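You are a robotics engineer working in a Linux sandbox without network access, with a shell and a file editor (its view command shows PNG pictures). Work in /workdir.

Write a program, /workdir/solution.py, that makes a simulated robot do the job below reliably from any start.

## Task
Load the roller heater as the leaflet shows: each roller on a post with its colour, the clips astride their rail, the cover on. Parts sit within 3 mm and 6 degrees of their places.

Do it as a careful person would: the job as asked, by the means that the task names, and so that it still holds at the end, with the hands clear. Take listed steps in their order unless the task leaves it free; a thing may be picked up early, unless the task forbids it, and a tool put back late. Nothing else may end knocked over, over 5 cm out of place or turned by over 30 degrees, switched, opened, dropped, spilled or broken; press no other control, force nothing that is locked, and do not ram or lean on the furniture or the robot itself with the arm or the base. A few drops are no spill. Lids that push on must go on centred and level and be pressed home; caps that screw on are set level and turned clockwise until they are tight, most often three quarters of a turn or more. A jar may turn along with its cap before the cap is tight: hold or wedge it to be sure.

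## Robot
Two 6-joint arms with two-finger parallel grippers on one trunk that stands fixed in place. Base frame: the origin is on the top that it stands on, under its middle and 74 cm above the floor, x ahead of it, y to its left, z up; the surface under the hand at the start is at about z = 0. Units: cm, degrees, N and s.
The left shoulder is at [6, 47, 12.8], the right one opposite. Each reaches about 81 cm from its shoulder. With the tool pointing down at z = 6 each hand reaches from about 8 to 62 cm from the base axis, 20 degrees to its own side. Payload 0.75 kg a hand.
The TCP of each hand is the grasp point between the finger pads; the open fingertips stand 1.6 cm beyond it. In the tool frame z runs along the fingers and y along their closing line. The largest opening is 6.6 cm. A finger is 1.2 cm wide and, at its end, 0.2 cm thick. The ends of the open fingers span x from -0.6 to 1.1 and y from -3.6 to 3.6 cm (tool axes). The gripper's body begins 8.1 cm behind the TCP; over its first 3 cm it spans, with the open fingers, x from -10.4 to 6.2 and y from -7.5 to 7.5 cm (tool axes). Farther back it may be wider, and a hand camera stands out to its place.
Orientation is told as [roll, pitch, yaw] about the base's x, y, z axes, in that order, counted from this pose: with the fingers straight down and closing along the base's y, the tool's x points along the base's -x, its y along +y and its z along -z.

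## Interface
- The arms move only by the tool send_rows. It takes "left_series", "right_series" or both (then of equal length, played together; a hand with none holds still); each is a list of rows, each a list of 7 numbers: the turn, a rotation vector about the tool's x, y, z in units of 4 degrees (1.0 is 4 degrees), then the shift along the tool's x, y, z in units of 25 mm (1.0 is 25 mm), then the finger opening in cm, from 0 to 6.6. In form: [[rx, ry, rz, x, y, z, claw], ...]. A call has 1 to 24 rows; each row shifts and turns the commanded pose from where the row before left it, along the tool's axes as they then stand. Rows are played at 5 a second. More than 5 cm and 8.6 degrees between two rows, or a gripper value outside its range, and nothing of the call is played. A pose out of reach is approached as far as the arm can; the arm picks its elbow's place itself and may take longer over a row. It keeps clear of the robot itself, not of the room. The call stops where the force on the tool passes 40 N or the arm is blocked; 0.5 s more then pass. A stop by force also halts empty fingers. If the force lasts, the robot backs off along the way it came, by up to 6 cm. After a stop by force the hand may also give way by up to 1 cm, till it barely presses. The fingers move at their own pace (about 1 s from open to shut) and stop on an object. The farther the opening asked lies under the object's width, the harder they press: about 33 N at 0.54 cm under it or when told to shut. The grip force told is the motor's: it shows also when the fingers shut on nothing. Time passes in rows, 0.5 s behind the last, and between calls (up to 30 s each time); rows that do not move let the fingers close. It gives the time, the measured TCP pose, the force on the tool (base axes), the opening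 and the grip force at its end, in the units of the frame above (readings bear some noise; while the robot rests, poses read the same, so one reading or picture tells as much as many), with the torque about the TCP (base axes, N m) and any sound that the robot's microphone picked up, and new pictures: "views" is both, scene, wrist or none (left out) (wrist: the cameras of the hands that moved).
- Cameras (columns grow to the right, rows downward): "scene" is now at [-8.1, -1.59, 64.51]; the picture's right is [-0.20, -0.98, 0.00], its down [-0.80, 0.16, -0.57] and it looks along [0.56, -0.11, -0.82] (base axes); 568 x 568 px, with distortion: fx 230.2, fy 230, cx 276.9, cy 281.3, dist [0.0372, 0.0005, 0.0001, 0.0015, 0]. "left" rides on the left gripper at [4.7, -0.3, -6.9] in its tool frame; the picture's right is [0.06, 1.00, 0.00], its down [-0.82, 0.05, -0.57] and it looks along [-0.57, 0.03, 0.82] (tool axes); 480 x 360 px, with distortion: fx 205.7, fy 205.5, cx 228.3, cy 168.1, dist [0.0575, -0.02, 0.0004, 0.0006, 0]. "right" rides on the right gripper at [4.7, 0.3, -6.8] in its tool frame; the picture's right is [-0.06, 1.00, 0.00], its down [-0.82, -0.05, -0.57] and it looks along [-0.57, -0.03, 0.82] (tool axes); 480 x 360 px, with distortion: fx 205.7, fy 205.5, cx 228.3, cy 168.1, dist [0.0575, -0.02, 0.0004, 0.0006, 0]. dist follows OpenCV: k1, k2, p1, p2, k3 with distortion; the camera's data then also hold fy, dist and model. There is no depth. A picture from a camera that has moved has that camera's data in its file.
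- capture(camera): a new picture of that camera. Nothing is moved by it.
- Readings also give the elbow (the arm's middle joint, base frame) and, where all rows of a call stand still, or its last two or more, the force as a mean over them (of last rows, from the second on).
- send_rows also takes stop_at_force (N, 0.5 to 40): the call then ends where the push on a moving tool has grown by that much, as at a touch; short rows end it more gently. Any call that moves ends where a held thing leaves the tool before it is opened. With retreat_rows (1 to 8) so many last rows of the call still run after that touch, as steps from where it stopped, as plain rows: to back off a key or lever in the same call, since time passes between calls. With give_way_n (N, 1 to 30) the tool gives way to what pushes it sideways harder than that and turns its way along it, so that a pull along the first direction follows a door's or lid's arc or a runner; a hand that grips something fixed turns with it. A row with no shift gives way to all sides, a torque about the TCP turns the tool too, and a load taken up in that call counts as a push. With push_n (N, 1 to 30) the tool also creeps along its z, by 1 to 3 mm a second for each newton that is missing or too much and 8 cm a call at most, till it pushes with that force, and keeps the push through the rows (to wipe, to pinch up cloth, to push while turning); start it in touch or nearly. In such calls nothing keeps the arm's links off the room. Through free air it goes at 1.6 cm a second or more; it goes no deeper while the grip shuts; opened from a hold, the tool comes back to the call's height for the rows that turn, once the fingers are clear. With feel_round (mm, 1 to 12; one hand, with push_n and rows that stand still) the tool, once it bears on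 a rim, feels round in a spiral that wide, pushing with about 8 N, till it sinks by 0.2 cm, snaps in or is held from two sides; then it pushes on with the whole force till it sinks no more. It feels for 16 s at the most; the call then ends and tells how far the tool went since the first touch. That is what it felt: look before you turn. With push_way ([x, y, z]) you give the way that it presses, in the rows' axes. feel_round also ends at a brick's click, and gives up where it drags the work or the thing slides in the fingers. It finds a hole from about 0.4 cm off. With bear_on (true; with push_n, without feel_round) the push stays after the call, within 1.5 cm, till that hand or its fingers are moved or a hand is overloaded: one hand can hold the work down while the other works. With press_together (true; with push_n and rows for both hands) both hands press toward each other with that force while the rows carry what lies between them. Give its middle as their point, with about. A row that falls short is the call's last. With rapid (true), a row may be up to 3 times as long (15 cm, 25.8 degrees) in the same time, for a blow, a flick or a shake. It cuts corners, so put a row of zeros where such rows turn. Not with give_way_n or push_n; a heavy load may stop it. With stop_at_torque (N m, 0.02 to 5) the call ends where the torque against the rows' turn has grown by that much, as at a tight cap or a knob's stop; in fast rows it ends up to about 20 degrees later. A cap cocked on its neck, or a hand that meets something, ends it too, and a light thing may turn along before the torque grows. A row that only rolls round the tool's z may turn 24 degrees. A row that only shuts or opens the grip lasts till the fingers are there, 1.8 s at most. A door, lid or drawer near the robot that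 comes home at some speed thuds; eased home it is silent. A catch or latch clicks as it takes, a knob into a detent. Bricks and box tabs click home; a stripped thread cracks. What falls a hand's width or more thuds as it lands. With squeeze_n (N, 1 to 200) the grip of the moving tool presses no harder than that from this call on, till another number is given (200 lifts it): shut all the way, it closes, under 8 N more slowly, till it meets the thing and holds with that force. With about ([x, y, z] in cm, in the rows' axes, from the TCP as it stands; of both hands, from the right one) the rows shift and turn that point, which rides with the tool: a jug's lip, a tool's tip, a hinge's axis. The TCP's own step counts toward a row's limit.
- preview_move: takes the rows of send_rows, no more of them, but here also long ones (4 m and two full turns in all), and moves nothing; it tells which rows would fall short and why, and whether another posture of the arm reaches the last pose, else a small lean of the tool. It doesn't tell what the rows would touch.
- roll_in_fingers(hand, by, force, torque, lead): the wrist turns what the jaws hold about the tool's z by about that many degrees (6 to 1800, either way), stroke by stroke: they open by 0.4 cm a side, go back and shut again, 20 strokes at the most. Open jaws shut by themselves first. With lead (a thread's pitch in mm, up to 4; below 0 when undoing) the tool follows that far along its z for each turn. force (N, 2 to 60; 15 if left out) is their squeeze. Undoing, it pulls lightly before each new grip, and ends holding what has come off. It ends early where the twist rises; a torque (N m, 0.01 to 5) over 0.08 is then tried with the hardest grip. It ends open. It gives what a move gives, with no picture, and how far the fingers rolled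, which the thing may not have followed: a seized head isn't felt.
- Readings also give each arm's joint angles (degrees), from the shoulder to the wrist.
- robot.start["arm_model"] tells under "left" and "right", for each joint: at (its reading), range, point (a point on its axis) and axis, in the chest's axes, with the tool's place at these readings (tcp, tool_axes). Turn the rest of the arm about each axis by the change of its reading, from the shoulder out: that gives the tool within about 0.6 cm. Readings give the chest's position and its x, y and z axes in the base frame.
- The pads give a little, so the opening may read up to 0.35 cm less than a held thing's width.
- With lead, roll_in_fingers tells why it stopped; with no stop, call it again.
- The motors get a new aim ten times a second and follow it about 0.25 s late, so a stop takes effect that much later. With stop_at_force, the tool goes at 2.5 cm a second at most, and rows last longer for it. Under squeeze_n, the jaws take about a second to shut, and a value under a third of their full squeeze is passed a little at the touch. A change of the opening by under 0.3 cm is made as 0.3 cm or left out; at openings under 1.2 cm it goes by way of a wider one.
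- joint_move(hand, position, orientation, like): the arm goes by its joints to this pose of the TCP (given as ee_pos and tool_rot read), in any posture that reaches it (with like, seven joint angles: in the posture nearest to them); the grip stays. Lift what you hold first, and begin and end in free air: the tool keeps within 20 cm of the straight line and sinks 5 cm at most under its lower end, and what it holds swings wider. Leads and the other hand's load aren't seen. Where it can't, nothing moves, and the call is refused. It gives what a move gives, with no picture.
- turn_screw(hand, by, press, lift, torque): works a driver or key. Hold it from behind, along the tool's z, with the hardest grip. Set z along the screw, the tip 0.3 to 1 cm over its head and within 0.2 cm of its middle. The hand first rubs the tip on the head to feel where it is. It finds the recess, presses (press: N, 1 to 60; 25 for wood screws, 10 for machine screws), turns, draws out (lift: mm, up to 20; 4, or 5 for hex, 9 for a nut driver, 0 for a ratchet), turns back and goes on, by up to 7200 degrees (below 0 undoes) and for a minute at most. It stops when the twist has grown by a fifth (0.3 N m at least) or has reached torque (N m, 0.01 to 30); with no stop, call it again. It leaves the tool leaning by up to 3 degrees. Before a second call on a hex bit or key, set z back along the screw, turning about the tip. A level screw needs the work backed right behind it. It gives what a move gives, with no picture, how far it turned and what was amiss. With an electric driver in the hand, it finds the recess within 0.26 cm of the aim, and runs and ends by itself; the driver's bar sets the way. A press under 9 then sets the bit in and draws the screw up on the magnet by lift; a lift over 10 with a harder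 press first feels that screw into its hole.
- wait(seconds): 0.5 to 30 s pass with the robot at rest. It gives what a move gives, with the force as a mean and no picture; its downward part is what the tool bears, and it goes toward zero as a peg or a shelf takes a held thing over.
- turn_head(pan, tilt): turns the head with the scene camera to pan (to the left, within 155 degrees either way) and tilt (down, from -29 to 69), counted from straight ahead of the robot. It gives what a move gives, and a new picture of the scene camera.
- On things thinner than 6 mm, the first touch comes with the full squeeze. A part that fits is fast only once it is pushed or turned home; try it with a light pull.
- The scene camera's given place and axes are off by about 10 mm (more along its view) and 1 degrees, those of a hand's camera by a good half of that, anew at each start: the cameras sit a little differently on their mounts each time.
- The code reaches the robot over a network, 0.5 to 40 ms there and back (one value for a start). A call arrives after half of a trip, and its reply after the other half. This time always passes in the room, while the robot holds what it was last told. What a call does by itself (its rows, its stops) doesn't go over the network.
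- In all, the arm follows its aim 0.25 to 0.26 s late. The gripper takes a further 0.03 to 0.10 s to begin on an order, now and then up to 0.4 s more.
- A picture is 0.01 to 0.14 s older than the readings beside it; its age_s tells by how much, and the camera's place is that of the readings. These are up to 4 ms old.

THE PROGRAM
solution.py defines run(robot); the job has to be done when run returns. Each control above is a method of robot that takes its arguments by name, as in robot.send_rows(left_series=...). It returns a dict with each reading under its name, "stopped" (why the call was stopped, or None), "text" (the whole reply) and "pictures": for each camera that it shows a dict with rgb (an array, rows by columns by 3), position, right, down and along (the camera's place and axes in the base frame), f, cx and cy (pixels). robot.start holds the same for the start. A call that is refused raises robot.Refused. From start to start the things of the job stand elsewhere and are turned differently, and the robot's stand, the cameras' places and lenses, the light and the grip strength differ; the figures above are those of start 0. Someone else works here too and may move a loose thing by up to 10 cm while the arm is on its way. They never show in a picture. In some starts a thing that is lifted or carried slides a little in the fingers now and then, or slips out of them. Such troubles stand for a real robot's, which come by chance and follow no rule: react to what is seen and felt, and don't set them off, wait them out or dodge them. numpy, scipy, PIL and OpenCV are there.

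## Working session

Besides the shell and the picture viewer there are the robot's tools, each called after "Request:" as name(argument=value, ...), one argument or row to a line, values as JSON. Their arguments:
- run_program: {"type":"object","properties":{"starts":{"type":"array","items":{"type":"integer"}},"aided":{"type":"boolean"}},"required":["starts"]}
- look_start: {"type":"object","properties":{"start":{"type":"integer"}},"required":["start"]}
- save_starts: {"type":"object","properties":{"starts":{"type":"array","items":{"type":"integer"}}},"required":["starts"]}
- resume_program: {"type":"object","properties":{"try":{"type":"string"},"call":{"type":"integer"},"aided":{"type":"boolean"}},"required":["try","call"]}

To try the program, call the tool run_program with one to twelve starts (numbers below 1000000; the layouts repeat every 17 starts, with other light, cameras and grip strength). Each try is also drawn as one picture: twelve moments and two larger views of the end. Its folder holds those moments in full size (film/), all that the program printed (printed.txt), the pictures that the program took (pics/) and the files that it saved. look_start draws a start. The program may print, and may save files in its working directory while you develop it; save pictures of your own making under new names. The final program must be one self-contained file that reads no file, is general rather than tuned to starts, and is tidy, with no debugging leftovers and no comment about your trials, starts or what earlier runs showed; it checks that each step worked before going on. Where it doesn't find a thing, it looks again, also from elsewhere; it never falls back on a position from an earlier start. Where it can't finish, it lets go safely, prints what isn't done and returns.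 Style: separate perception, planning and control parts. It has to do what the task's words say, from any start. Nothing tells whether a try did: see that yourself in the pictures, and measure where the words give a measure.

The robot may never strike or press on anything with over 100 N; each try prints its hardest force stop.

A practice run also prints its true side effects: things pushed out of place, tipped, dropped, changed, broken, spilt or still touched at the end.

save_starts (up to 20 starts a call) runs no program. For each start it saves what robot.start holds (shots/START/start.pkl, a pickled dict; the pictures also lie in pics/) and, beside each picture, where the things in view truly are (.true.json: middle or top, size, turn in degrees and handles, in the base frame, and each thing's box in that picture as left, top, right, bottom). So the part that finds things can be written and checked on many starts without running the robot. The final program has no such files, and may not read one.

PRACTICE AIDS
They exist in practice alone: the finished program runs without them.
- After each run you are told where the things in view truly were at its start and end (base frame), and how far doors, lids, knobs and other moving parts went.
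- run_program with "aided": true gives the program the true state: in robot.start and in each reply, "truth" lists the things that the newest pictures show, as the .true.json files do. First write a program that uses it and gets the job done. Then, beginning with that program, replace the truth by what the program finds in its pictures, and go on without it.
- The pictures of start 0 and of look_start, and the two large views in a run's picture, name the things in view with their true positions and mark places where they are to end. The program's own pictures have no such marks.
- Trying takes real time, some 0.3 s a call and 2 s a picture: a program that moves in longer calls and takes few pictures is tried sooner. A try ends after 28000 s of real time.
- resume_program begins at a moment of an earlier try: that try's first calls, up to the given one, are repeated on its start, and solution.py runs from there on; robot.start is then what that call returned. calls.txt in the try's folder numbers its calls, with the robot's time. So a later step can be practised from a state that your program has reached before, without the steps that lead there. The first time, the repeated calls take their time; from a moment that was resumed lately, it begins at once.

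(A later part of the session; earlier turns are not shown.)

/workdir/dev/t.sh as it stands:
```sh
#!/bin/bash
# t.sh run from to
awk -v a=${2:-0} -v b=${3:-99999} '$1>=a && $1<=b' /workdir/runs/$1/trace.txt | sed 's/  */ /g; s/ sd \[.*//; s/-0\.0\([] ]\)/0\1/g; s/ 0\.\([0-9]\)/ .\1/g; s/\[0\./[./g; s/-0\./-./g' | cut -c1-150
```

```bash
cd /workdir; dev/t.sh 029_start61 424 440; echo; dev/t.sh 029_start61 60 116 | grep -vE "fit heater|held clip|PRINT" | cut -c1-130
```

```text
 424 go r [41.14 1.64 8.47] miss [.1 .0 -.2] [.14 .03 -.25] b1.8 P20.3 L[.12 -.18 -.04] F [-14 -13 28] w 1.63
 425 STOPPED stopped in row 1 (right hand): the force on the tool passed its limit at 40 N (the readings are from after the stop); the commanded pose 
 425 SETBACK the right arm stopped short: stopped in row 1 (right hand): the force on the tool passed its limit at 40 N (the readings are from after t
 425 PRINT the right arm stopped short: stopped in row 1 (right hand): the force on the tool passed its limit at 40 N (the readings are from after the
 425 RECOVER
 426 fingers .0 -> 1.65
 427 go r [41.17 1.81 15.17] miss [-1.5 1.3 0] [-.07 -.02 -1.61] b0.0 F [-16 -20 -9] w 1.65
 428 PLAN ('right', 'clip', 'held', 'grasp', 0, 'pitch 15', 'slot', None, '[12.0 2.0 .0]', 'tilt 0', 'cost 8.2')
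 428 PUT_DOWN
 429 go r [12.33 2.36 13.60] miss [-.4 .1 .2] [-.33 -.36 -.10] b0.0 F [4 18 3] w 1.65
 430 held clip 79/108 s0.70 at [12.36 2.17 13.61] yaw 45.0 tilt 4.3 d [-4.4 .1 .1][.00 -.22 .00]
 431 go r [12.43 2.05 6.72] miss [-.1 .6 -.1] [-.43 -.05 .01] b0.0 F [1 3 4] w 1.65
 432 go r [12.28 1.99 3.70] miss [-.1 .0 .3] [-.28 .01 -.07] b-.1 F [2 2 4] w 1.65
 433 go r [12.06 2.14 2.60] miss [-.4 -.3 .2] [-.06 -.14 -.33] b0 F [3 3 10] w 1.65
 434 go r [12.08 2.32 2.57] miss [-1.0 .2 .1] [-.08 -.32 -.79] b0.2 F [5 8 18] w 1.65
 434 lowered 1.9682386387557465 miss [-.08 -.32 -1.97]
 435 go r [11.93 2.30 2.57] miss [-1.1 .3 .0] [.07 -.30 -.70] b0.2 F [4 10 18] w 1.65
 435 pressed to 4 N, left 3.17 miss [.07 -.30] push 6 max 6
 436 go r [11.77 2.30 6.72] miss [-.1 -.1 -.1] [.08 -.01 -.00] b0 F [2 7 2] w 1.65
 437 fingers 3.45 -> 3.46
 438 go r [11.55 2.68 15.05] miss [-.7 .2 -.4] [.10 -.15 -.55] b-.2 F [-1 -1 -7] w 3.46
 438 PLAN ('left', 'clip', '[11.8 2.3 4.5]', 'grasp', 2, 'pitch 16', 'slot', 12, '[10.4 1.5 5.0]', 'tilt 0', 'cost 2.4')
 438 PARK
 440 go r [24.13 -44.97 26.24] miss [.1 .5 -.4] [-.13 -.03 -.24] b0.0 F [10 2 6] w 3.46
 440 PICK

 60 go r [40.58 -1.13 5.87] miss [.0 -.1 .1] [.07 .08 -.12] b-.1 P11.6 L[-.02 .16 .05] F [-9 -11 10] w 1.62
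 61 go r [40.61 -1.15 5.77] miss [.0 -.2 .0] [.04 .09 -.15] b-.1 P12.5 L[-.08 -.06 -.01] F [-6 -7 14] w 1.62
 62 go r [40.61 -1.14 5.76] miss [.0 .1 .1] [.03 .09 -.24] b-.1 P13.5 L[.00 .16 .08] F [7 10 26] w 1.62
 63 go r [40.63 -1.12 5.75] miss [-.1 .2 .1] [.01 .06 -.24] b-.1 P15.1 L[.02 .34 .11] F [2 1 24] w 1.62
 64 go r [40.63 -1.12 5.75] miss [-.1 .2 .1] [.01 .06 -.25] b-.1 P16.8 L[.02 .34 .11] F [10 13 28] w 1.62
 65 go r [40.63 -1.12 5.75] miss [-.1 .2 0] [.01 .06 -.25] b-.1 P18.5 L[.02 .34 .00] F [3 4 25] w 1.62
 66 go r [40.62 -1.13 5.74] miss [-.1 .1 -.1] [.03 .07 -.24] b-.1 P20.2 L[-.02 .33 -.14] F [-5 -5 17] w 1.6
 67 go r [40.56 -1.46 5.56] miss [.7 -.5 -.1] [.08 .40 -.07] b-.1 P21.9 L[-.18 -.19 -.22] F [-10 -16 17] w 1.57
 68 STOPPED stopped in row 1 (right hand): the force on the tool passed its limit at 40 N (the readings are from after the stop); 
 68 SETBACK the right arm stopped short: stopped in row 1 (right hand): the force on the tool passed its limit at 40 N (the readin
 68 RECOVER
 69 fingers .0 -> 1.55
 70 fingers 2.25 -> 2.24
 71 go r [40.76 -.98 16.26] miss [-1.7 1.2 -.2] [-.11 -.29 -1.76] b0.0 F [-14 -19 -7] w 2.26
 72 CHECK_SEATED
 73 fit clip 111/122 s0.95 at [40.63 -.99 5.72] yaw -7.1 tilt 5.7 d [5.6 .6 .8][-.02 .04 .59]
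 73 SITS 11 [5.6 .6 .8][-.02 .04 .59]
 73 TRUE heater [30.2, 1.6, 4.8] -8.0 clip [40.3, -1.4, 7.4] -8.0 rel [.02 -.07 2.40]
 74 go r [40.72 -.91 12.81] miss [.3 0 0] [-.09 -.10 .17] b0.0 F [19 25 5] w 2.26
 75 go r [40.66 -.91 11.46] miss [-.6 .4 -.1] [-.03 -.09 -.26] b-.7 F [18 24 4] w 2.26
 76 go r [40.61 -1.09 10.42] miss [-.1 .1 -.1] [.02 .08 .18] b0.0 F [3 5 5] w 2.26
 77 go r [40.56 -1.14 9.27] miss [.5 -.5 0] [.07 .14 .45] b0.5 F [-12 -17 -4] w 2.26
 78 fingers .0 -> 1.55
 80 go r [40.54 -1.54 5.64] miss [1.4 -.4 .3] [.10 .30 .69] b-.2 F [19 26 -2] w 1.55
 82 go r [40.66 -1.26 5.79] miss [.4 -.2 .0] [-.02 .02 .74] b-.2 P0.0 F [20 24 -2] w 1.55
 84 go r [40.56 -1.51 5.94] miss [0 -.1 .2] [.07 .27 .79] b-.2 P0.0 F [19 25 -3] w 1.57
 86 go r [40.67 -1.34 6.08] miss [.4 .1 0] [-.04 .10 .84] b-.2 P0.0 F [22 26 -2] w 1.57
 88 go r [40.73 -1.12 6.23] miss [.3 -.5 -.3] [-.10 -.12 .90] b-.2 P0.0 F [24 31 -1] w 1.57
 89 STOPPED stopped in row 2 (right hand): the force on the tool passed its limit at 40 N (the readings are from after the stop); 
 89 SETBACK the right arm stopped short: stopped in row 2 (right hand): the force on the tool passed its limit at 40 N (the readin
 89 RECOVER
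 90 fingers .0 -> 1.57
 91 fingers 2.27 -> 2.26
 92 go r [40.90 -.77 16.32] miss [-1.8 1.1 -.2] [-.14 -.26 -1.82] b0.0 F [-16 -19 -9] w 2.26
 93 CHECK_SEATED
 94 fit clip 61/132 s0.67 at [40.60 -1.82 6.70] yaw -8.3 tilt .9 d [-.4 .7 1.5][.02 .27 1.60]
 94 SITS 11 [-.4 .7 1.5][.02 .27 1.60]
 94 TRUE heater [30.2, .9, 4.8] -10.0 clip [40.4, -1.5, 8.2] -8.0 rel [.06 .91 3.20]
 95 go r [40.90 -.84 13.68] miss [-.2 -.1 .2] [-.20 .05 .01] b0.0 F [20 25 6] w 2.26
 95 lowered 3.2792331455541675 miss [-.20 .05 -3.28]
 95 SETBACK the fingers did not get down to the clip
 95 RECOVER
 96 go r [40.72 -.62 13.40] miss [1.0 -.6 .1] [-.00 -.00 1.10] b0 F [-7 -9 -1] w 2.26
 97 go r [40.63 -.66 12.98] miss [1.2 -.9 -.2] [.10 .04 1.52] b-.8 F [-6 -7 -8] w 2.26
 98 go r [40.72 -.64 14.13] miss [.2 -.1 .0] [-.00 .03 .37] b-1.3 F [-3 -4 -6] w 2.26
 99 CHECK_SEATED
 100 fit clip 114/129 s0.95 at [40.73 -1.05 6.39] yaw -7.9 tilt 4.8 d [4.8 .6 -.1][.08 .01 1.39]
 100 SITS 11 [4.8 .6 -.1][.08 .01 1.39]
 100 TRUE heater [30.2, .9, 4.8] -10.0 clip [40.4, -1.5, 8.2] -8.0 rel [.06 .91 3.20]
 101 go r [40.80 -.93 12.97] miss [-.2 .4 -.1] [-.07 -.13 -.33] b-.2 F [18 24 6] w 2.26
 101 lowered 2.779394513388789 miss [-.07 -.13 -2.78]
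 101 SETBACK the fingers did not get down to the clip
 101 RECOVER
 102 go r [40.75 -.91 15.65] miss [-1.2 1.1 .0] [.00 .03 -1.15] b-1.5 F [-17 -21 -9] w 2.26
 103 CHECK_SEATED
 104 fit clip 61/131 s0.66 at [40.58 -1.83 6.69] yaw -8.6 tilt .2 d [.4 .2 1.3][.02 .28 1.59]
 104 SITS 11 [.4 .2 1.3][.02 .28 1.59]
 104 TRUE heater [30.2, .9, 4.8] -10.0 clip [40.4, -1.5, 8.2] -8.0 rel [.06 .91 3.20]
 105 go r [40.91 -.78 13.45] miss [-.3 .3 .1] [-.21 .00 -.01] b0.2 F [4 4 5] w 2.26
 105 lowered 3.0601245473779137 miss [-.21 .00 -3.06]
 105 SETBACK the fingers did not get down to the clip
 105 RECOVER
 106 go r [40.59 -.74 14.28] miss [.3 -.4 .1] [.13 .12 .22] b0.2 F [-6 -9 -1] w 2.26
 107 CHECK_SEATED
 108 fit clip 114/129 s0.95 at [40.74 -1.05 6.48] yaw -8.3 tilt 4.9 d [4.9 .2 -.5][.10 .01 1.48]
 108 SITS 11 [4.9 .2 -.5][.10 .01 1.48]
 108 TRUE heater [30.2, .9, 4.8] -10.0 clip [40.4, -1.5, 8.2] -8.0 rel [.06 .91 3.20]
 108 PLAN ('right', 'clip', '[32.7 -22.7 2.4]', 'grasp', 1, 'pitch 8', 'slot', 10, '[10.4 -4.5 5.0]', 'tilt 0', 'cost 3.3')
 108 PICK
 109 go r [31.72 -22.64 15.77] miss [-.5 .2 -.4] [-.57 -.32 .05] b0.0 F [8 10 2] w 3.46
 110 find clip 136/146 s0.93 at [32.83 -22.65 .39] yaw -78.7 tilt .2 d [.2 .1 2.1][-.04 .09 -.11]
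 111 go r [33.21 -22.57 15.66] miss [-.3 .3 .2] [-.39 -.08 .04] b0.0 F [-8 -7 -4] w 3.46
 112 go r [33.10 -22.54 11.45] miss [-.6 .6 .2] [-.27 -.12 -.52] b-.2 F [1 1 5] w 3.46
 112 lowered 4.893632423618343 miss [-.27 -.12 -4.89]
 113 find clip 125/137 s0.94 at [32.83 -22.74 .64] yaw -79.9 tilt .2 d [.2 .1 -1.2][.08 -.01 .25]
 114 go r [33.00 -22.63 8.27] miss [-.5 .4 -.2] [-.18 -.11 -.44] b-.2 F [2 1 6] w 3.46
 114 lowered 3.8360906087610953 miss [-.18 -.11 -3.84]
 114 SETBACK the fingers did not get down to the clip
 114 RECOVER
 115 go r [32.90 -22.65 14.62] miss [-.2 .2 -.4] [.09 -.06 -.12] b0.0 F [0 1 -8] w 3.46
 116 SURVEY
 116 EXAMINE
```

```bash
cd /workdir && wc -l src/*.py dev/*.py && cat dev/build.sh && cat src/10_geometry.py src/20_shape.py src/30_things.py
```

```text
   165 src/10_geometry.py
    99 src/20_shape.py
   202 src/30_things.py
   186 src/40_view.py
    52 src/45_search.py
   196 src/50_find.py
    71 src/55_calib.py
   131 src/60_table.py
   265 src/70_plan.py
   241 src/80_arm.py
   450 src/90_job.py
    27 dev/bias.py
    16 dev/cam.py
    16 dev/e7.py
    16 dev/e8.py
    41 dev/e9.py
     4 dev/ed.py
   100 dev/fit0.py
    14 dev/fs.py
    16 dev/grab.py
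    12 dev/joints.py
    14 dev/lagdata.py
    55 dev/load.py
    20 dev/mkat.py
    20 dev/mkresume.py
    11 dev/mont.py
    14 dev/plot.py
    11 dev/raw.py
    37 dev/replay.py
    13 dev/show.py
     9 dev/tr.py
   112 dev/trace.py
    84 dev/xlib.py
  2720 total
#!/bin/bash
cd /workdir; cat src/*.py > solution.py; [ "$1" = final ] || cat dev/trace.py >> solution.py; python3 -c "exec(open('solution.py').read())" && wc -l solution.py
"""Load a hot-roller heater: rollers on their posts, clips on the rail, cover on.

The file has four parts:
  geometry    poses, the arm's kinematics and the shapes of the things
  perception  finding things in pictures and fitting their edges; calibration
  planning    choosing a hand, a grasp and, where no hand reaches both ends, a stopover
  control     moving the arms, picking, seating, checking, and the job itself
Lengths are in cm and angles in degrees. A pose is a 4 x 4 matrix.
"""
import contextlib
import copy
import functools
import itertools
from collections import Counter, namedtuple

import cv2
import numpy as np
from scipy.optimize import least_squares
from scipy.spatial.transform import Rotation

# =============================================================================
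# Geometry
# =============================================================================

X, Y, Z = np.eye(3)
HANDS = ("left", "right")
SIDE = {"left": 1, "right": -1}
TOOL_DOWN = np.diag([-1.0, 1.0, -1.0])


def unit(v):
    return v / np.maximum(np.linalg.norm(v, axis=-1, keepdims=True), 1e-9)


def wrap(angle, period=360):
    return (angle + period / 2) % period - period / 2


def turn(axis, angle):
    """The rotation about axis 0, 1 or 2."""
    c, s = np.cos(np.radians(angle)), np.sin(np.radians(angle))
    i, j = (axis + 1) % 3, (axis + 2) % 3
    R = np.eye(3)
    R[i, i], R[i, j], R[j, i], R[j, j] = c, -s, s, c
    return R


def pose(R=np.eye(3), p=(0, 0, 0)):
    T = np.eye(4)
    T[:3, :3], T[:3, 3] = R, p
    return T


def upright(x, y, z=0.0, yaw=0.0):
    return pose(turn(2, yaw), (x, y, z))


def inverse(T):
    return pose(T[:3, :3].T, -T[:3, :3].T @ T[:3, 3])


def apply(T, points):
    return np.asarray(points, float) @ T[:3, :3].T + T[:3, 3]


def shifted(T, by):
    """One pose, or a stack of them, moved without turning."""
    return T + pose(p=by) - np.eye(4)


def turned_about(T, R, pivot):
    return pose(R, pivot - R @ pivot) @ T


def yaw_of(T):
    return np.degrees(np.arctan2(T[1, 0], T[0, 0]))


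def tilt_of(T):
    return np.degrees(np.arccos(np.clip(T[2, 2], -1, 1)))


def on_table(T):
    return upright(*T[:2, 3], 0, yaw_of(T))


def apart(A, B):
    """The distance between two poses, seen from above."""
    return np.linalg.norm(A[:2, 3] - B[:2, 3])


def from_twist(x):
    """A pose from a rotation vector (radians) and a shift."""
    return pose(Rotation.from_rotvec(x[:3]).as_matrix(), x[3:])


def to_twist(T):
    return np.r_[Rotation.from_matrix(T[:3, :3]).as_rotvec(), T[:3, 3]]


def differ(A, B, distance, angle):
    change = to_twist(inverse(A) @ B)
    return np.linalg.norm(change[3:]) > distance or np.linalg.norm(change[:3]) > np.radians(angle)


def adjoint(T):
    """Carries a small twist from the frame T into the frame that T is given in."""
    R = T[:3, :3]
    return np.block([[R, np.zeros((3, 3))], [np.cross(T[:3, 3], R.T).T, R]])


def spread(turns, shifts):
    """The covariance of a twist with these deviations about and along the axes."""
    return np.diag(np.r_[np.radians(turns) * np.ones(3), np.multiply(shifts, np.ones(3))] ** 2)


# ---- The arm ----------------------------------------------------------------

UPPER_ARM, FOREARM, WRIST_TO_TCP = np.array([6.0, 0.0, 30.0]), 30.0, 19.97
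FLANGE = turn(1, 90)


def shoulder(hand):
    return np.array([6.0, 47.0 * SIDE[hand], 12.8])


def forward_kinematics(hand, q):
    upper = turn(2, q[0]) @ turn(1, q[1])
    fore = upper @ turn(1, q[2] - 90)
    R = fore @ turn(0, q[3]) @ turn(1, q[4]) @ turn(0, q[5]) @ FLANGE
    return pose(R, shoulder(hand) + upper @ UPPER_ARM + fore[:, 0] * FOREARM + R[:, 2] * WRIST_TO_TCP)


def inverse_kinematics(hand, T):
    """The joint angles for one tool pose or for a stack of them; out of reach the arm is straight."""
    wrist = T[..., :3, 3] - T[..., :3, 2] * WRIST_TO_TCP - shoulder(hand)
    x, y, z = np.moveaxis(wrist, -1, 0)
    upper, crook = np.linalg.norm(UPPER_ARM), np.arctan2(UPPER_ARM[0], UPPER_ARM[2])
    bend = np.arccos(np.clip((x * x + y * y + z * z - upper ** 2 - FOREARM ** 2) / (2 * upper * FOREARM), -1, 1))
    rise = np.arctan2(z, np.hypot(x, y)) + np.arctan2(FOREARM * np.sin(bend), upper + FOREARM * np.cos(bend))
    a1, dip = np.arctan2(y, x), bend - rise
    ahead = np.stack([np.cos(a1) * np.cos(dip), np.sin(a1) * np.cos(dip), -np.sin(dip)], -1)
    across = np.stack([-np.sin(a1), np.cos(a1), 0 * a1], -1)
    M = np.stack([ahead, across, np.cross(ahead, across)], -2) @ T[..., :3, :3] @ FLANGE.T
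    return np.degrees(np.stack([a1, np.pi / 2 - crook - rise, bend + crook,
                                np.arctan2(M[..., 1, 0], -M[..., 2, 0]),
                                np.arccos(np.clip(M[..., 0, 0], -1, 1)),
                                np.arctan2(M[..., 0, 1], M[..., 0, 2])], -1))


def tool_pose(position, yaw=0.0, pitch=0.0):
    """Fingers down, turned by yaw, then pitched so that they point away from the camera's side."""
    return pose(turn(2, yaw) @ turn(1, -pitch) @ TOOL_DOWN, position)


def read_tool_pose(reply, hand):
    R = Rotation.from_euler("xyz", reply[hand + "_tool_rot"], degrees=True).as_matrix()
    return pose(R @ TOOL_DOWN, reply[hand + "_ee_pos"])


def read_camera_pose(picture):
    u, _, vt = np.linalg.svd(np.array([picture["right"], picture["down"], picture["along"]]).T)
    return pose(u @ vt, picture["position"])


# ---- Shapes -----------------------------------------------------------------

STUFFS = ("nothing", "purple", "pink", "green", "yellow", "maroon", "dark", "white", "metal", "clear")
NOTHING, PURPLE, PINK, GREEN, YELLOW, MAROON, DARK, WHITE, METAL, CLEAR = range(len(STUFFS))
ANYTHING = tuple(range(len(STUFFS)))


class Shape:
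    """Solids, which may hide each other, and points on their edges, to be matched to a picture.

    An edge point shows on the outline if the outline's normal lies between its two face
    normals. Rounding is the radius that the edge is rounded with; slack is how far it may
    lie off its place, for edges of loose parts.
    """

    def __init__(self):
        self.boxes, self.cylinders, self.edges = [], [], []

    def edge(self, points, along, face_a, face_b, stuff, rounding=0.0, beyond=ANYTHING, side=0, slack=0.0):
        n = len(points)
        vectors = [np.broadcast_to(np.asarray(v, float), (n, 3)) for v in (points, along, face_a, face_b)]
        allowed = np.isin(ANYTHING, beyond) & (np.array(ANYTHING) != stuff)
        self.edges.append((*vectors, np.full(n, stuff), np.full(n, rounding), np.tile(allowed, (n, 1)),
                           np.full(n, side), np.full(n, slack)))

    def line(self, a, b, count, *faces_and_stuff, **more):
        a, b = np.array(a, float), np.array(b, float)
        self.edge(a + (np.arange(count)[:, None] + 0.5) / count * (b - a), unit(b - a), *faces_and_stuff, **more)

    def circle(self, centre, radius, count, face, stuff, **more):
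        angle = np.arange(count) * 2 * np.pi / count
        out = np.stack([np.cos(angle), np.sin(angle), 0 * angle], 1)
        self.edge(centre + out * radius, np.cross(Z, out), out, face, stuff, **more)

    def flanks(self, x, y, z0, z1, radius, count, stuff, **more):
        for side in (-1, 1):
            self.line((x, y, z0), (x, y, z1), count, 0 * Z, 0 * Z, stuff, rounding=radius, side=side, **more)

    def cylinder(self, x, y, z0, z1, radius, stuff):
        self.cylinders.append((x, y, z0, z1, radius, stuff))

    def box(self, centre, half, stuff, spacing=None, rounding=0.0, R=np.eye(3), **more):
        centre, half = np.array(centre, float), np.array(half, float)
        self.boxes.append((centre, half, R, stuff))
        for i, sign_a, sign_b in itertools.product(range(3), (-1, 1), (-1, 1)) if spacing else ():
            j, k = (i + 1) % 3, (i + 2) % 3
            a, b = sign_a * R[:, j], sign_b * R[:, k]
            round_by = 0.0 if min(a[2], b[2]) < -0.99 else rounding
            middle = centre + a * (half[j] - round_by) + b * (half[k] - round_by)
            reach = R[:, i] * (half[i] - rounding)
            self.line(middle - reach, middle + reach, int(np.ceil(2 * half[i] / spacing)), a, b, stuff,
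                      rounding=round_by, **more)

    def finish(self):
        (self.points, self.along, self.face_a, self.face_b, self.stuff, self.rounding, self.allowed,
         self.side, self.slack) = (np.concatenate(column) for column in zip(*self.edges))
        self.edges_only = not self.boxes and not self.cylinders
        self.boxes = [np.array(column) for column in zip(*self.boxes)]
        self.cylinders = np.array(self.cylinders).reshape(-1, 6).T
        opaque = self.points[self.stuff != CLEAR]
        self.middle = (opaque.min(0) + opaque.max(0)) / 2
        self.radius = 1.15 * np.linalg.norm(opaque - self.middle, axis=1).max()
        return self

    def outline(self, eye):
        """The edge points as seen from eye, their outward normals, and which may be on the outline."""
        normal = unit(np.cross(self.along, self.points - eye))
        outward = np.sign((normal * (self.face_a + self.face_b)).sum(1))
        normal *= np.where(self.side, self.side, outward)[:, None]
        shows = ((normal * self.face_a).sum(1) > -0.02) & ((normal * self.face_b).sum(1) > -0.02)
        return self.points + normal * self.rounding[:, None], normal, shows

    def cast(self, eye, through):
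        """How far each ray from eye through a point goes, and the stuff that it meets."""
        rays = unit(through - eye)
        enter, leave = [np.full((len(rays), 1), 1e6)], [np.full((len(rays), 1), 2e6)]
        stuffs = [[NOTHING]]
        with np.errstate(all="ignore"):
            if self.boxes:
                centre, half, R, stuff = self.boxes
                origin = np.einsum("bi,bij->bj", eye - centre, R)
                slope = 1 / (rays @ R.transpose(1, 0, 2).reshape(3, -1)).reshape(len(rays), len(R), 3)
                middle, span = -origin * slope, half * np.abs(slope)
                enter.append((middle - span).max(2))
                leave.append((middle + span).min(2))
                stuffs.append(stuff)
            x, y, z0, z1, radius, stuff = self.cylinders
            origin = np.stack([eye[0] - x, eye[1] - y])
            a, b = (rays[:, :2] ** 2).sum(1, keepdims=True), rays[:, :2] @ origin
            root = np.sqrt(b * b - a * ((origin ** 2).sum(0) - radius ** 2))
            low, high = (z0 - eye[2]) / rays[:, 2:], (z1 - eye[2]) / rays[:, 2:]
            enter.append(np.maximum((-b - root) / a, np.minimum(low, high)))
            leave.append(np.minimum((-b + root) / a, np.maximum(low, high)))
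            stuffs.append(stuff.astype(int))
            enter, leave = np.hstack(enter), np.hstack(leave)
            enter = np.where((enter < leave) & (enter > 0), enter, np.inf)
        return enter.min(1), np.concatenate(stuffs)[enter.argmin(1)]


# ---- The things of the job --------------------------------------------------
# Each has its origin in the middle of its foot. The heater's x points to the clip rail,
# a clip's x runs across its rail, and the cover's x runs along its handle.

RIM_TOP, DECK_TOP, RAIL_TOP, POST_TOP = 4.3, 5.0, 7.2, 9.6
RAIL_X, ROLLER_HEIGHT, COVER_TOP = 10.4, 6.2, 8.2
POST_RADIUS = {PURPLE: 1.0, PINK: 0.72, GREEN: 0.47}


def roller_shape(colour, radius):
    shape, low, high, top = Shape(), 0.53, ROLLER_HEIGHT - 0.55, ROLLER_HEIGHT
    shape.cylinder(0, 0, 0, low, 0.97 * radius, WHITE)
    shape.cylinder(0, 0, low, high, 0.98 * radius, colour)
    shape.cylinder(0, 0, high, top, radius, WHITE)
    shape.cylinder(0, 0, top, top + 0.01, 0.484 * radius, colour)
    shape.circle(top * Z, 0.484 * radius, 32, 0 * Z, colour)
    shape.circle(top * Z, radius, 28, Z, WHITE, beyond=[NOTHING])
    shape.circle(high * Z, radius, 40, 0 * Z, WHITE, beyond=[colour])
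    shape.circle(low * Z, 0.98 * radius, 40, 0 * Z, colour)
    shape.flanks(0, 0, low + 0.2, high - 0.3, 0.98 * radius, 16, colour)
    return shape.finish()


def clip_shape():
    shape = Shape()

    def slab(a, b, half_thick, half_long, y=0.0):
        a, b = np.array([a[0], y, a[1]]), np.array([b[0], y, b[1]])
        along = unit(b - a)
        shape.box((a + b) / 2, (np.linalg.norm(b - a) / 2 + 0.12, half_long, half_thick), YELLOW, spacing=0.24,
                  R=np.c_[along, Y, np.cross(along, Y)])

    slab((-0.49, 2.53), (0.49, 2.53), 0.16, 1.2)
    for s in (-1, 1):
        slab((s * 0.49, 2.53), (s * 1.06, 1.71), 0.16, 1.2)
        slab((s * 1.06, 1.71), (s * 1.06, 0.89), 0.16, 1.2)
        slab((s * 0.45, 2.63), (s * 0.8, 3.72), 0.125, 0.79)
        for y in np.linspace(-0.99, 0.99, 4):
            slab((s * 1.06, 0.89), (s * 0.57, 0.19), 0.16, 0.21, y)
    return shape.finish()


def cover_shape():
    shape = Shape()
    shape.box((0, 0, COVER_TOP + 1.0), (3.52, 0.78, 1.0), MAROON, spacing=0.21, rounding=0.21)
    half, wall, top = np.array([13.22, 7.2, 0]), 0.14, 8.07 * Z
    for out in (X, Y, -X, -Y):
        along = np.cross(Z, out)
        middle, reach = out * half, along * (half - 0.5)
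        shape.box(middle + (top - wall * out) / 2, np.abs(along * half + (top + wall * out) / 2), CLEAR)
        for offset, faces in ((top, (out, Z)), (0, (out, -Z)), (-wall * out, (-out, -Z))):
            shape.line(middle + offset - reach, middle + offset + reach, int(np.abs(reach).sum() / 0.25), *faces, CLEAR)
    return shape.finish()


Grasp = namedtuple("Grasp", "tool pinch width makeshift")
ALL_ROUND = range(-175, 180, 10)


def grasps(width, depth, height, yaw=0, pitches=(0, 8, 16, 24)):
    """Tool poses in a part's frame that pinch it at that height, that far from the TCP along the fingers.

    Grasps from all round are makeshift: they serve only to put the part down somewhere else.
    """
    pinch, tools = np.array([0.28, 0, depth]), [tool_pose((0, 0, 0), yaw, pitch) for pitch in pitches]
    return [Grasp(shifted(tool, height * Z - apply(tool, pinch)), pinch, width, pitches is ALL_ROUND) for tool in tools]


class Kind:
    """A sort of part.

    blocks      its bulk, as (half x, half y, radius, top) of rounded prisms
    entry       the height over its seat at which it meets its post, rail or deck
    rests       the ways that it can lie on the table, other than upright
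    resistance  the force that it may take to get past the entry
    lean        the tilt on its seat beyond which it is set right
    easy        the hand's tilt at its seat that costs 1 in a plan
    shows_at    about the height of its coloured middle, however it has fallen
    turns       the turns about its axis that leave it as it is
    """

    def __init__(self, name, stuff, shape, blocks, grasps, entry, rests=(), resistance=7, lean=3.5, easy=35):
        self.name, self.stuff, self.shape, self.blocks = name, stuff, shape, np.array(blocks, float)
        self.grasps, self.entry, self.resistance, self.lean, self.easy = grasps, entry, resistance, lean, easy
        self.round, self.shows_at = not self.blocks[:, :2].any(), 1.3 if rests else shape.middle[2]
        self.turns = np.array([upright(0, 0, 0, angle) for angle in range(0, 360, 10 if self.round else 180)])
        lying = [pose(R, -R @ shape.middle) for R in rests]
        self.rests = [shifted(T, -self.span(T)[0] * Z) for T in lying]

    def corners(self, place):
        """Points that mark out the part's bulk."""
        ring = np.array([turn(2, angle)[:, 0] for angle in range(0, 360, 30)])
        bulk = [np.sign(ring.round(3)) * [half_x, half_y, 0] + radius * ring + z * Z
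                for (half_x, half_y, radius, top), low in zip(self.blocks, (0, self.blocks[0, 3])) for z in (low, top)]
        return apply(place, np.concatenate(bulk))

    def span(self, place):
        """The heights of the part's lowest and highest points."""
        heights = self.corners(place)[:, 2]
        return heights.min(), heights.max()


def roller_kind(name, colour, radius):
    width, height = 2 * radius - 0.17, ROLLER_HEIGHT - 2.1
    return Kind(name, colour, roller_shape(colour, radius), [(0, 0, radius, ROLLER_HEIGHT)],
                grasps(width, 1.7, height) + grasps(width, 1.15, height, 0, ALL_ROUND), POST_TOP - DECK_TOP,
                rests=[turn(1, 90)])


ROLLERS = LARGE, MEDIUM, SMALL = (roller_kind("large purple roller", PURPLE, 1.85),
                                  roller_kind("medium pink roller", PINK, 1.415),
                                  roller_kind("small green roller", GREEN, 1.125))
CLIP = Kind("clip", YELLOW, clip_shape(), [(1.22, 1.2, 0, 2.4), (0.95, 0.8, 0, 3.85)],
            grasps(1.65, 0.42, 3.8, 90) + grasps(2.3, 1.2, 2.25, 0, ALL_ROUND) + grasps(2.3, 1.4, 1.45, 90, ALL_ROUND),
            RAIL_TOP - DECK_TOP, rests=[turn(0, 90), turn(1, 98)], resistance=26, easy=18)
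COVER = Kind("cover", MAROON, cover_shape(), [(13.3, 7.3, 0, COVER_TOP), (3.5, 0.8, 0, COVER_TOP + 2)],
             grasps(1.45, 1.1, COVER_TOP + 1.1), DECK_TOP - RIM_TOP, lean=1.2)
KINDS = (*ROLLERS, CLIP, COVER)  # in the leaflet's order

# What goes where, in the heater's frame.
SLOTS = ([(LARGE, upright(-10.2 + 5.0 * k, 3.5, DECK_TOP)) for k in range(4)]
         + [(MEDIUM, upright(-10.6 + 3.8 * k, -3.8, DECK_TOP)) for k in range(3)]
         + [(SMALL, upright(0.5 + 3.1 * k, -3.8, DECK_TOP)) for k in range(3)]
         + [(CLIP, upright(RAIL_X, -4.5 + 3.0 * k, DECK_TOP)) for k in range(4)]
         + [(COVER, upright(0, 0, RIM_TOP))])


@functools.lru_cache(maxsize=4)
def heater_shape(loaded=frozenset()):
    shape = Shape()
    shape.box((0, 0, RIM_TOP / 2), (13.5, 7.5, RIM_TOP / 2), WHITE)
    shape.box((0, 0, (RIM_TOP + DECK_TOP) / 2), (12.9, 6.9, (DECK_TOP - RIM_TOP) / 2), DARK, spacing=0.45,
              rounding=0.26, beyond=[NOTHING, WHITE])
    shape.box((RAIL_X, 0, (DECK_TOP + RAIL_TOP) / 2), (0.26, 6.1, (RAIL_TOP - DECK_TOP) / 2 - 0.02), WHITE,
              spacing=0.45, rounding=0.05, beyond=[DARK])
    for k in range(-2, 3):
        shape.box((RAIL_X, 3.02 * k, DECK_TOP + 0.4), (0.79, 0.145, 0.4), WHITE, spacing=0.2, rounding=0.05,
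                  beyond=[DARK])
    for slot, (kind, seat) in enumerate(SLOTS):
        x, y, z = seat[:3, 3]
        if kind.round and slot in loaded:
            for _, _, low, high, radius, stuff in kind.shape.cylinders.T:
                shape.cylinder(x, y, z + low, z + high, radius + 0.1 * (low < ROLLER_HEIGHT), stuff)
            shape.circle((x, y, z + ROLLER_HEIGHT), -radius, 12, 0 * Z, WHITE, slack=0.2)  # the rim's inner edge
        elif kind.round:
            ring, post = kind.blocks[0, 2] + 0.16, POST_RADIUS[kind.stuff]
            shape.cylinder(x, y, z, z + 0.02, ring, kind.stuff)
            shape.cylinder(x, y, z, POST_TOP, post + 0.03, METAL)
            shape.circle(seat[:3, 3] + 0.02 * Z, ring, 28, 0 * Z, kind.stuff, beyond=[DARK])
            shape.flanks(x, y, z + 2.5, POST_TOP - 0.7, post, 4, METAL, beyond=[DARK])
        elif kind is CLIP and slot in loaded:
            for half_x, half_y, _, top in kind.blocks:
                shape.box((x, y, z + top / 2), (half_x + 0.1, half_y + 0.1, top / 2), YELLOW)
    return shape.finish()


# ---- The hand ---------------------------------------------------------------

TIP_NEAR, TIP_FAR = np.array([0.81, 0.03, 1.78]), np.array([-0.18, 0.0, 1.69])
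OUTER_EDGE, INNER_EDGE = np.array([0.188, 0.483, -1.0]), np.array([-0.369, 0.103, -1.0])


def on_finger(points, side, opening):
    return (np.asarray(points) + opening / 2 * Y) * [1, side, 1]


def finger_shape(opening):
    """The edges of both fingers that the hand's camera sees."""
    shape = Shape()
    for side in (-1, 1):
        near, far, outer, inner = on_finger([TIP_NEAR, TIP_FAR, TIP_NEAR + 3 * OUTER_EDGE,
                                             TIP_FAR + 3.7 * INNER_EDGE], side, opening)
        shape.line(near, outer, 20, X + Z, X + Z, DARK)
        shape.line(near, far, 7, -side * Y, -side * Y, DARK)
        shape.line(far, inner, 24, -side * Y - X, -side * Y - X, DARK)
    return shape.finish()


def finger_outline(side, opening):
    """A polygon round all that one finger may hide from the hand's camera."""
    knee, root = TIP_NEAR + 3.9 * OUTER_EDGE, TIP_FAR + 10.5 * INNER_EDGE
    return on_finger([root, TIP_FAR, TIP_NEAR, knee, knee + [0.3, 14, 0], root + 14 * Y], side, opening)


# Points a little outside the hand's body, for clearance checks: the fingers' rail, the camera, a bracket, the wrist.
HAND_BODY = np.array([*itertools.product((-2.6, 2.6), np.linspace(-7.8, 7.8, 7), [-6.7]),
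                      *((x, y, z) for x, z in ((4.0, -7.0), (5.6, -6.3), (6.8, -7.6)) for y in (-1.2, 1.2)),
                      *((x, y, z) for x, z in ((-6, -10), (-10.9, -8.7), (-12.5, -11.2)) for y in (-2.6, 0, 2.6)),
                      *itertools.product((-4, 4), (-3.5, 3.5), (-12, -17, -22))])


@functools.lru_cache(maxsize=None)
def hand_points(opening):
    """Points on the fingers and round the hand's body."""
    points = list(HAND_BODY)
    for back, side in itertools.product((0, 0.6, 1.2, 1.8, 2.4, 3, 3.6, 4.4, 5.2, 6, 7.5), (-1, 1)):
        xs = np.linspace(max(TIP_FAR[0] - 0.4 * back, -2.6), min(TIP_NEAR[0] + 0.05 * back * (back + 1), 2.7), 3)
        ys = (back * INNER_EDGE[1], min(0.12 + 0.44 * back, 2.7))
        points += [on_finger((x, y, 1.75 - back), side, opening) for x in xs for y in ys]
    return np.array(points)
```

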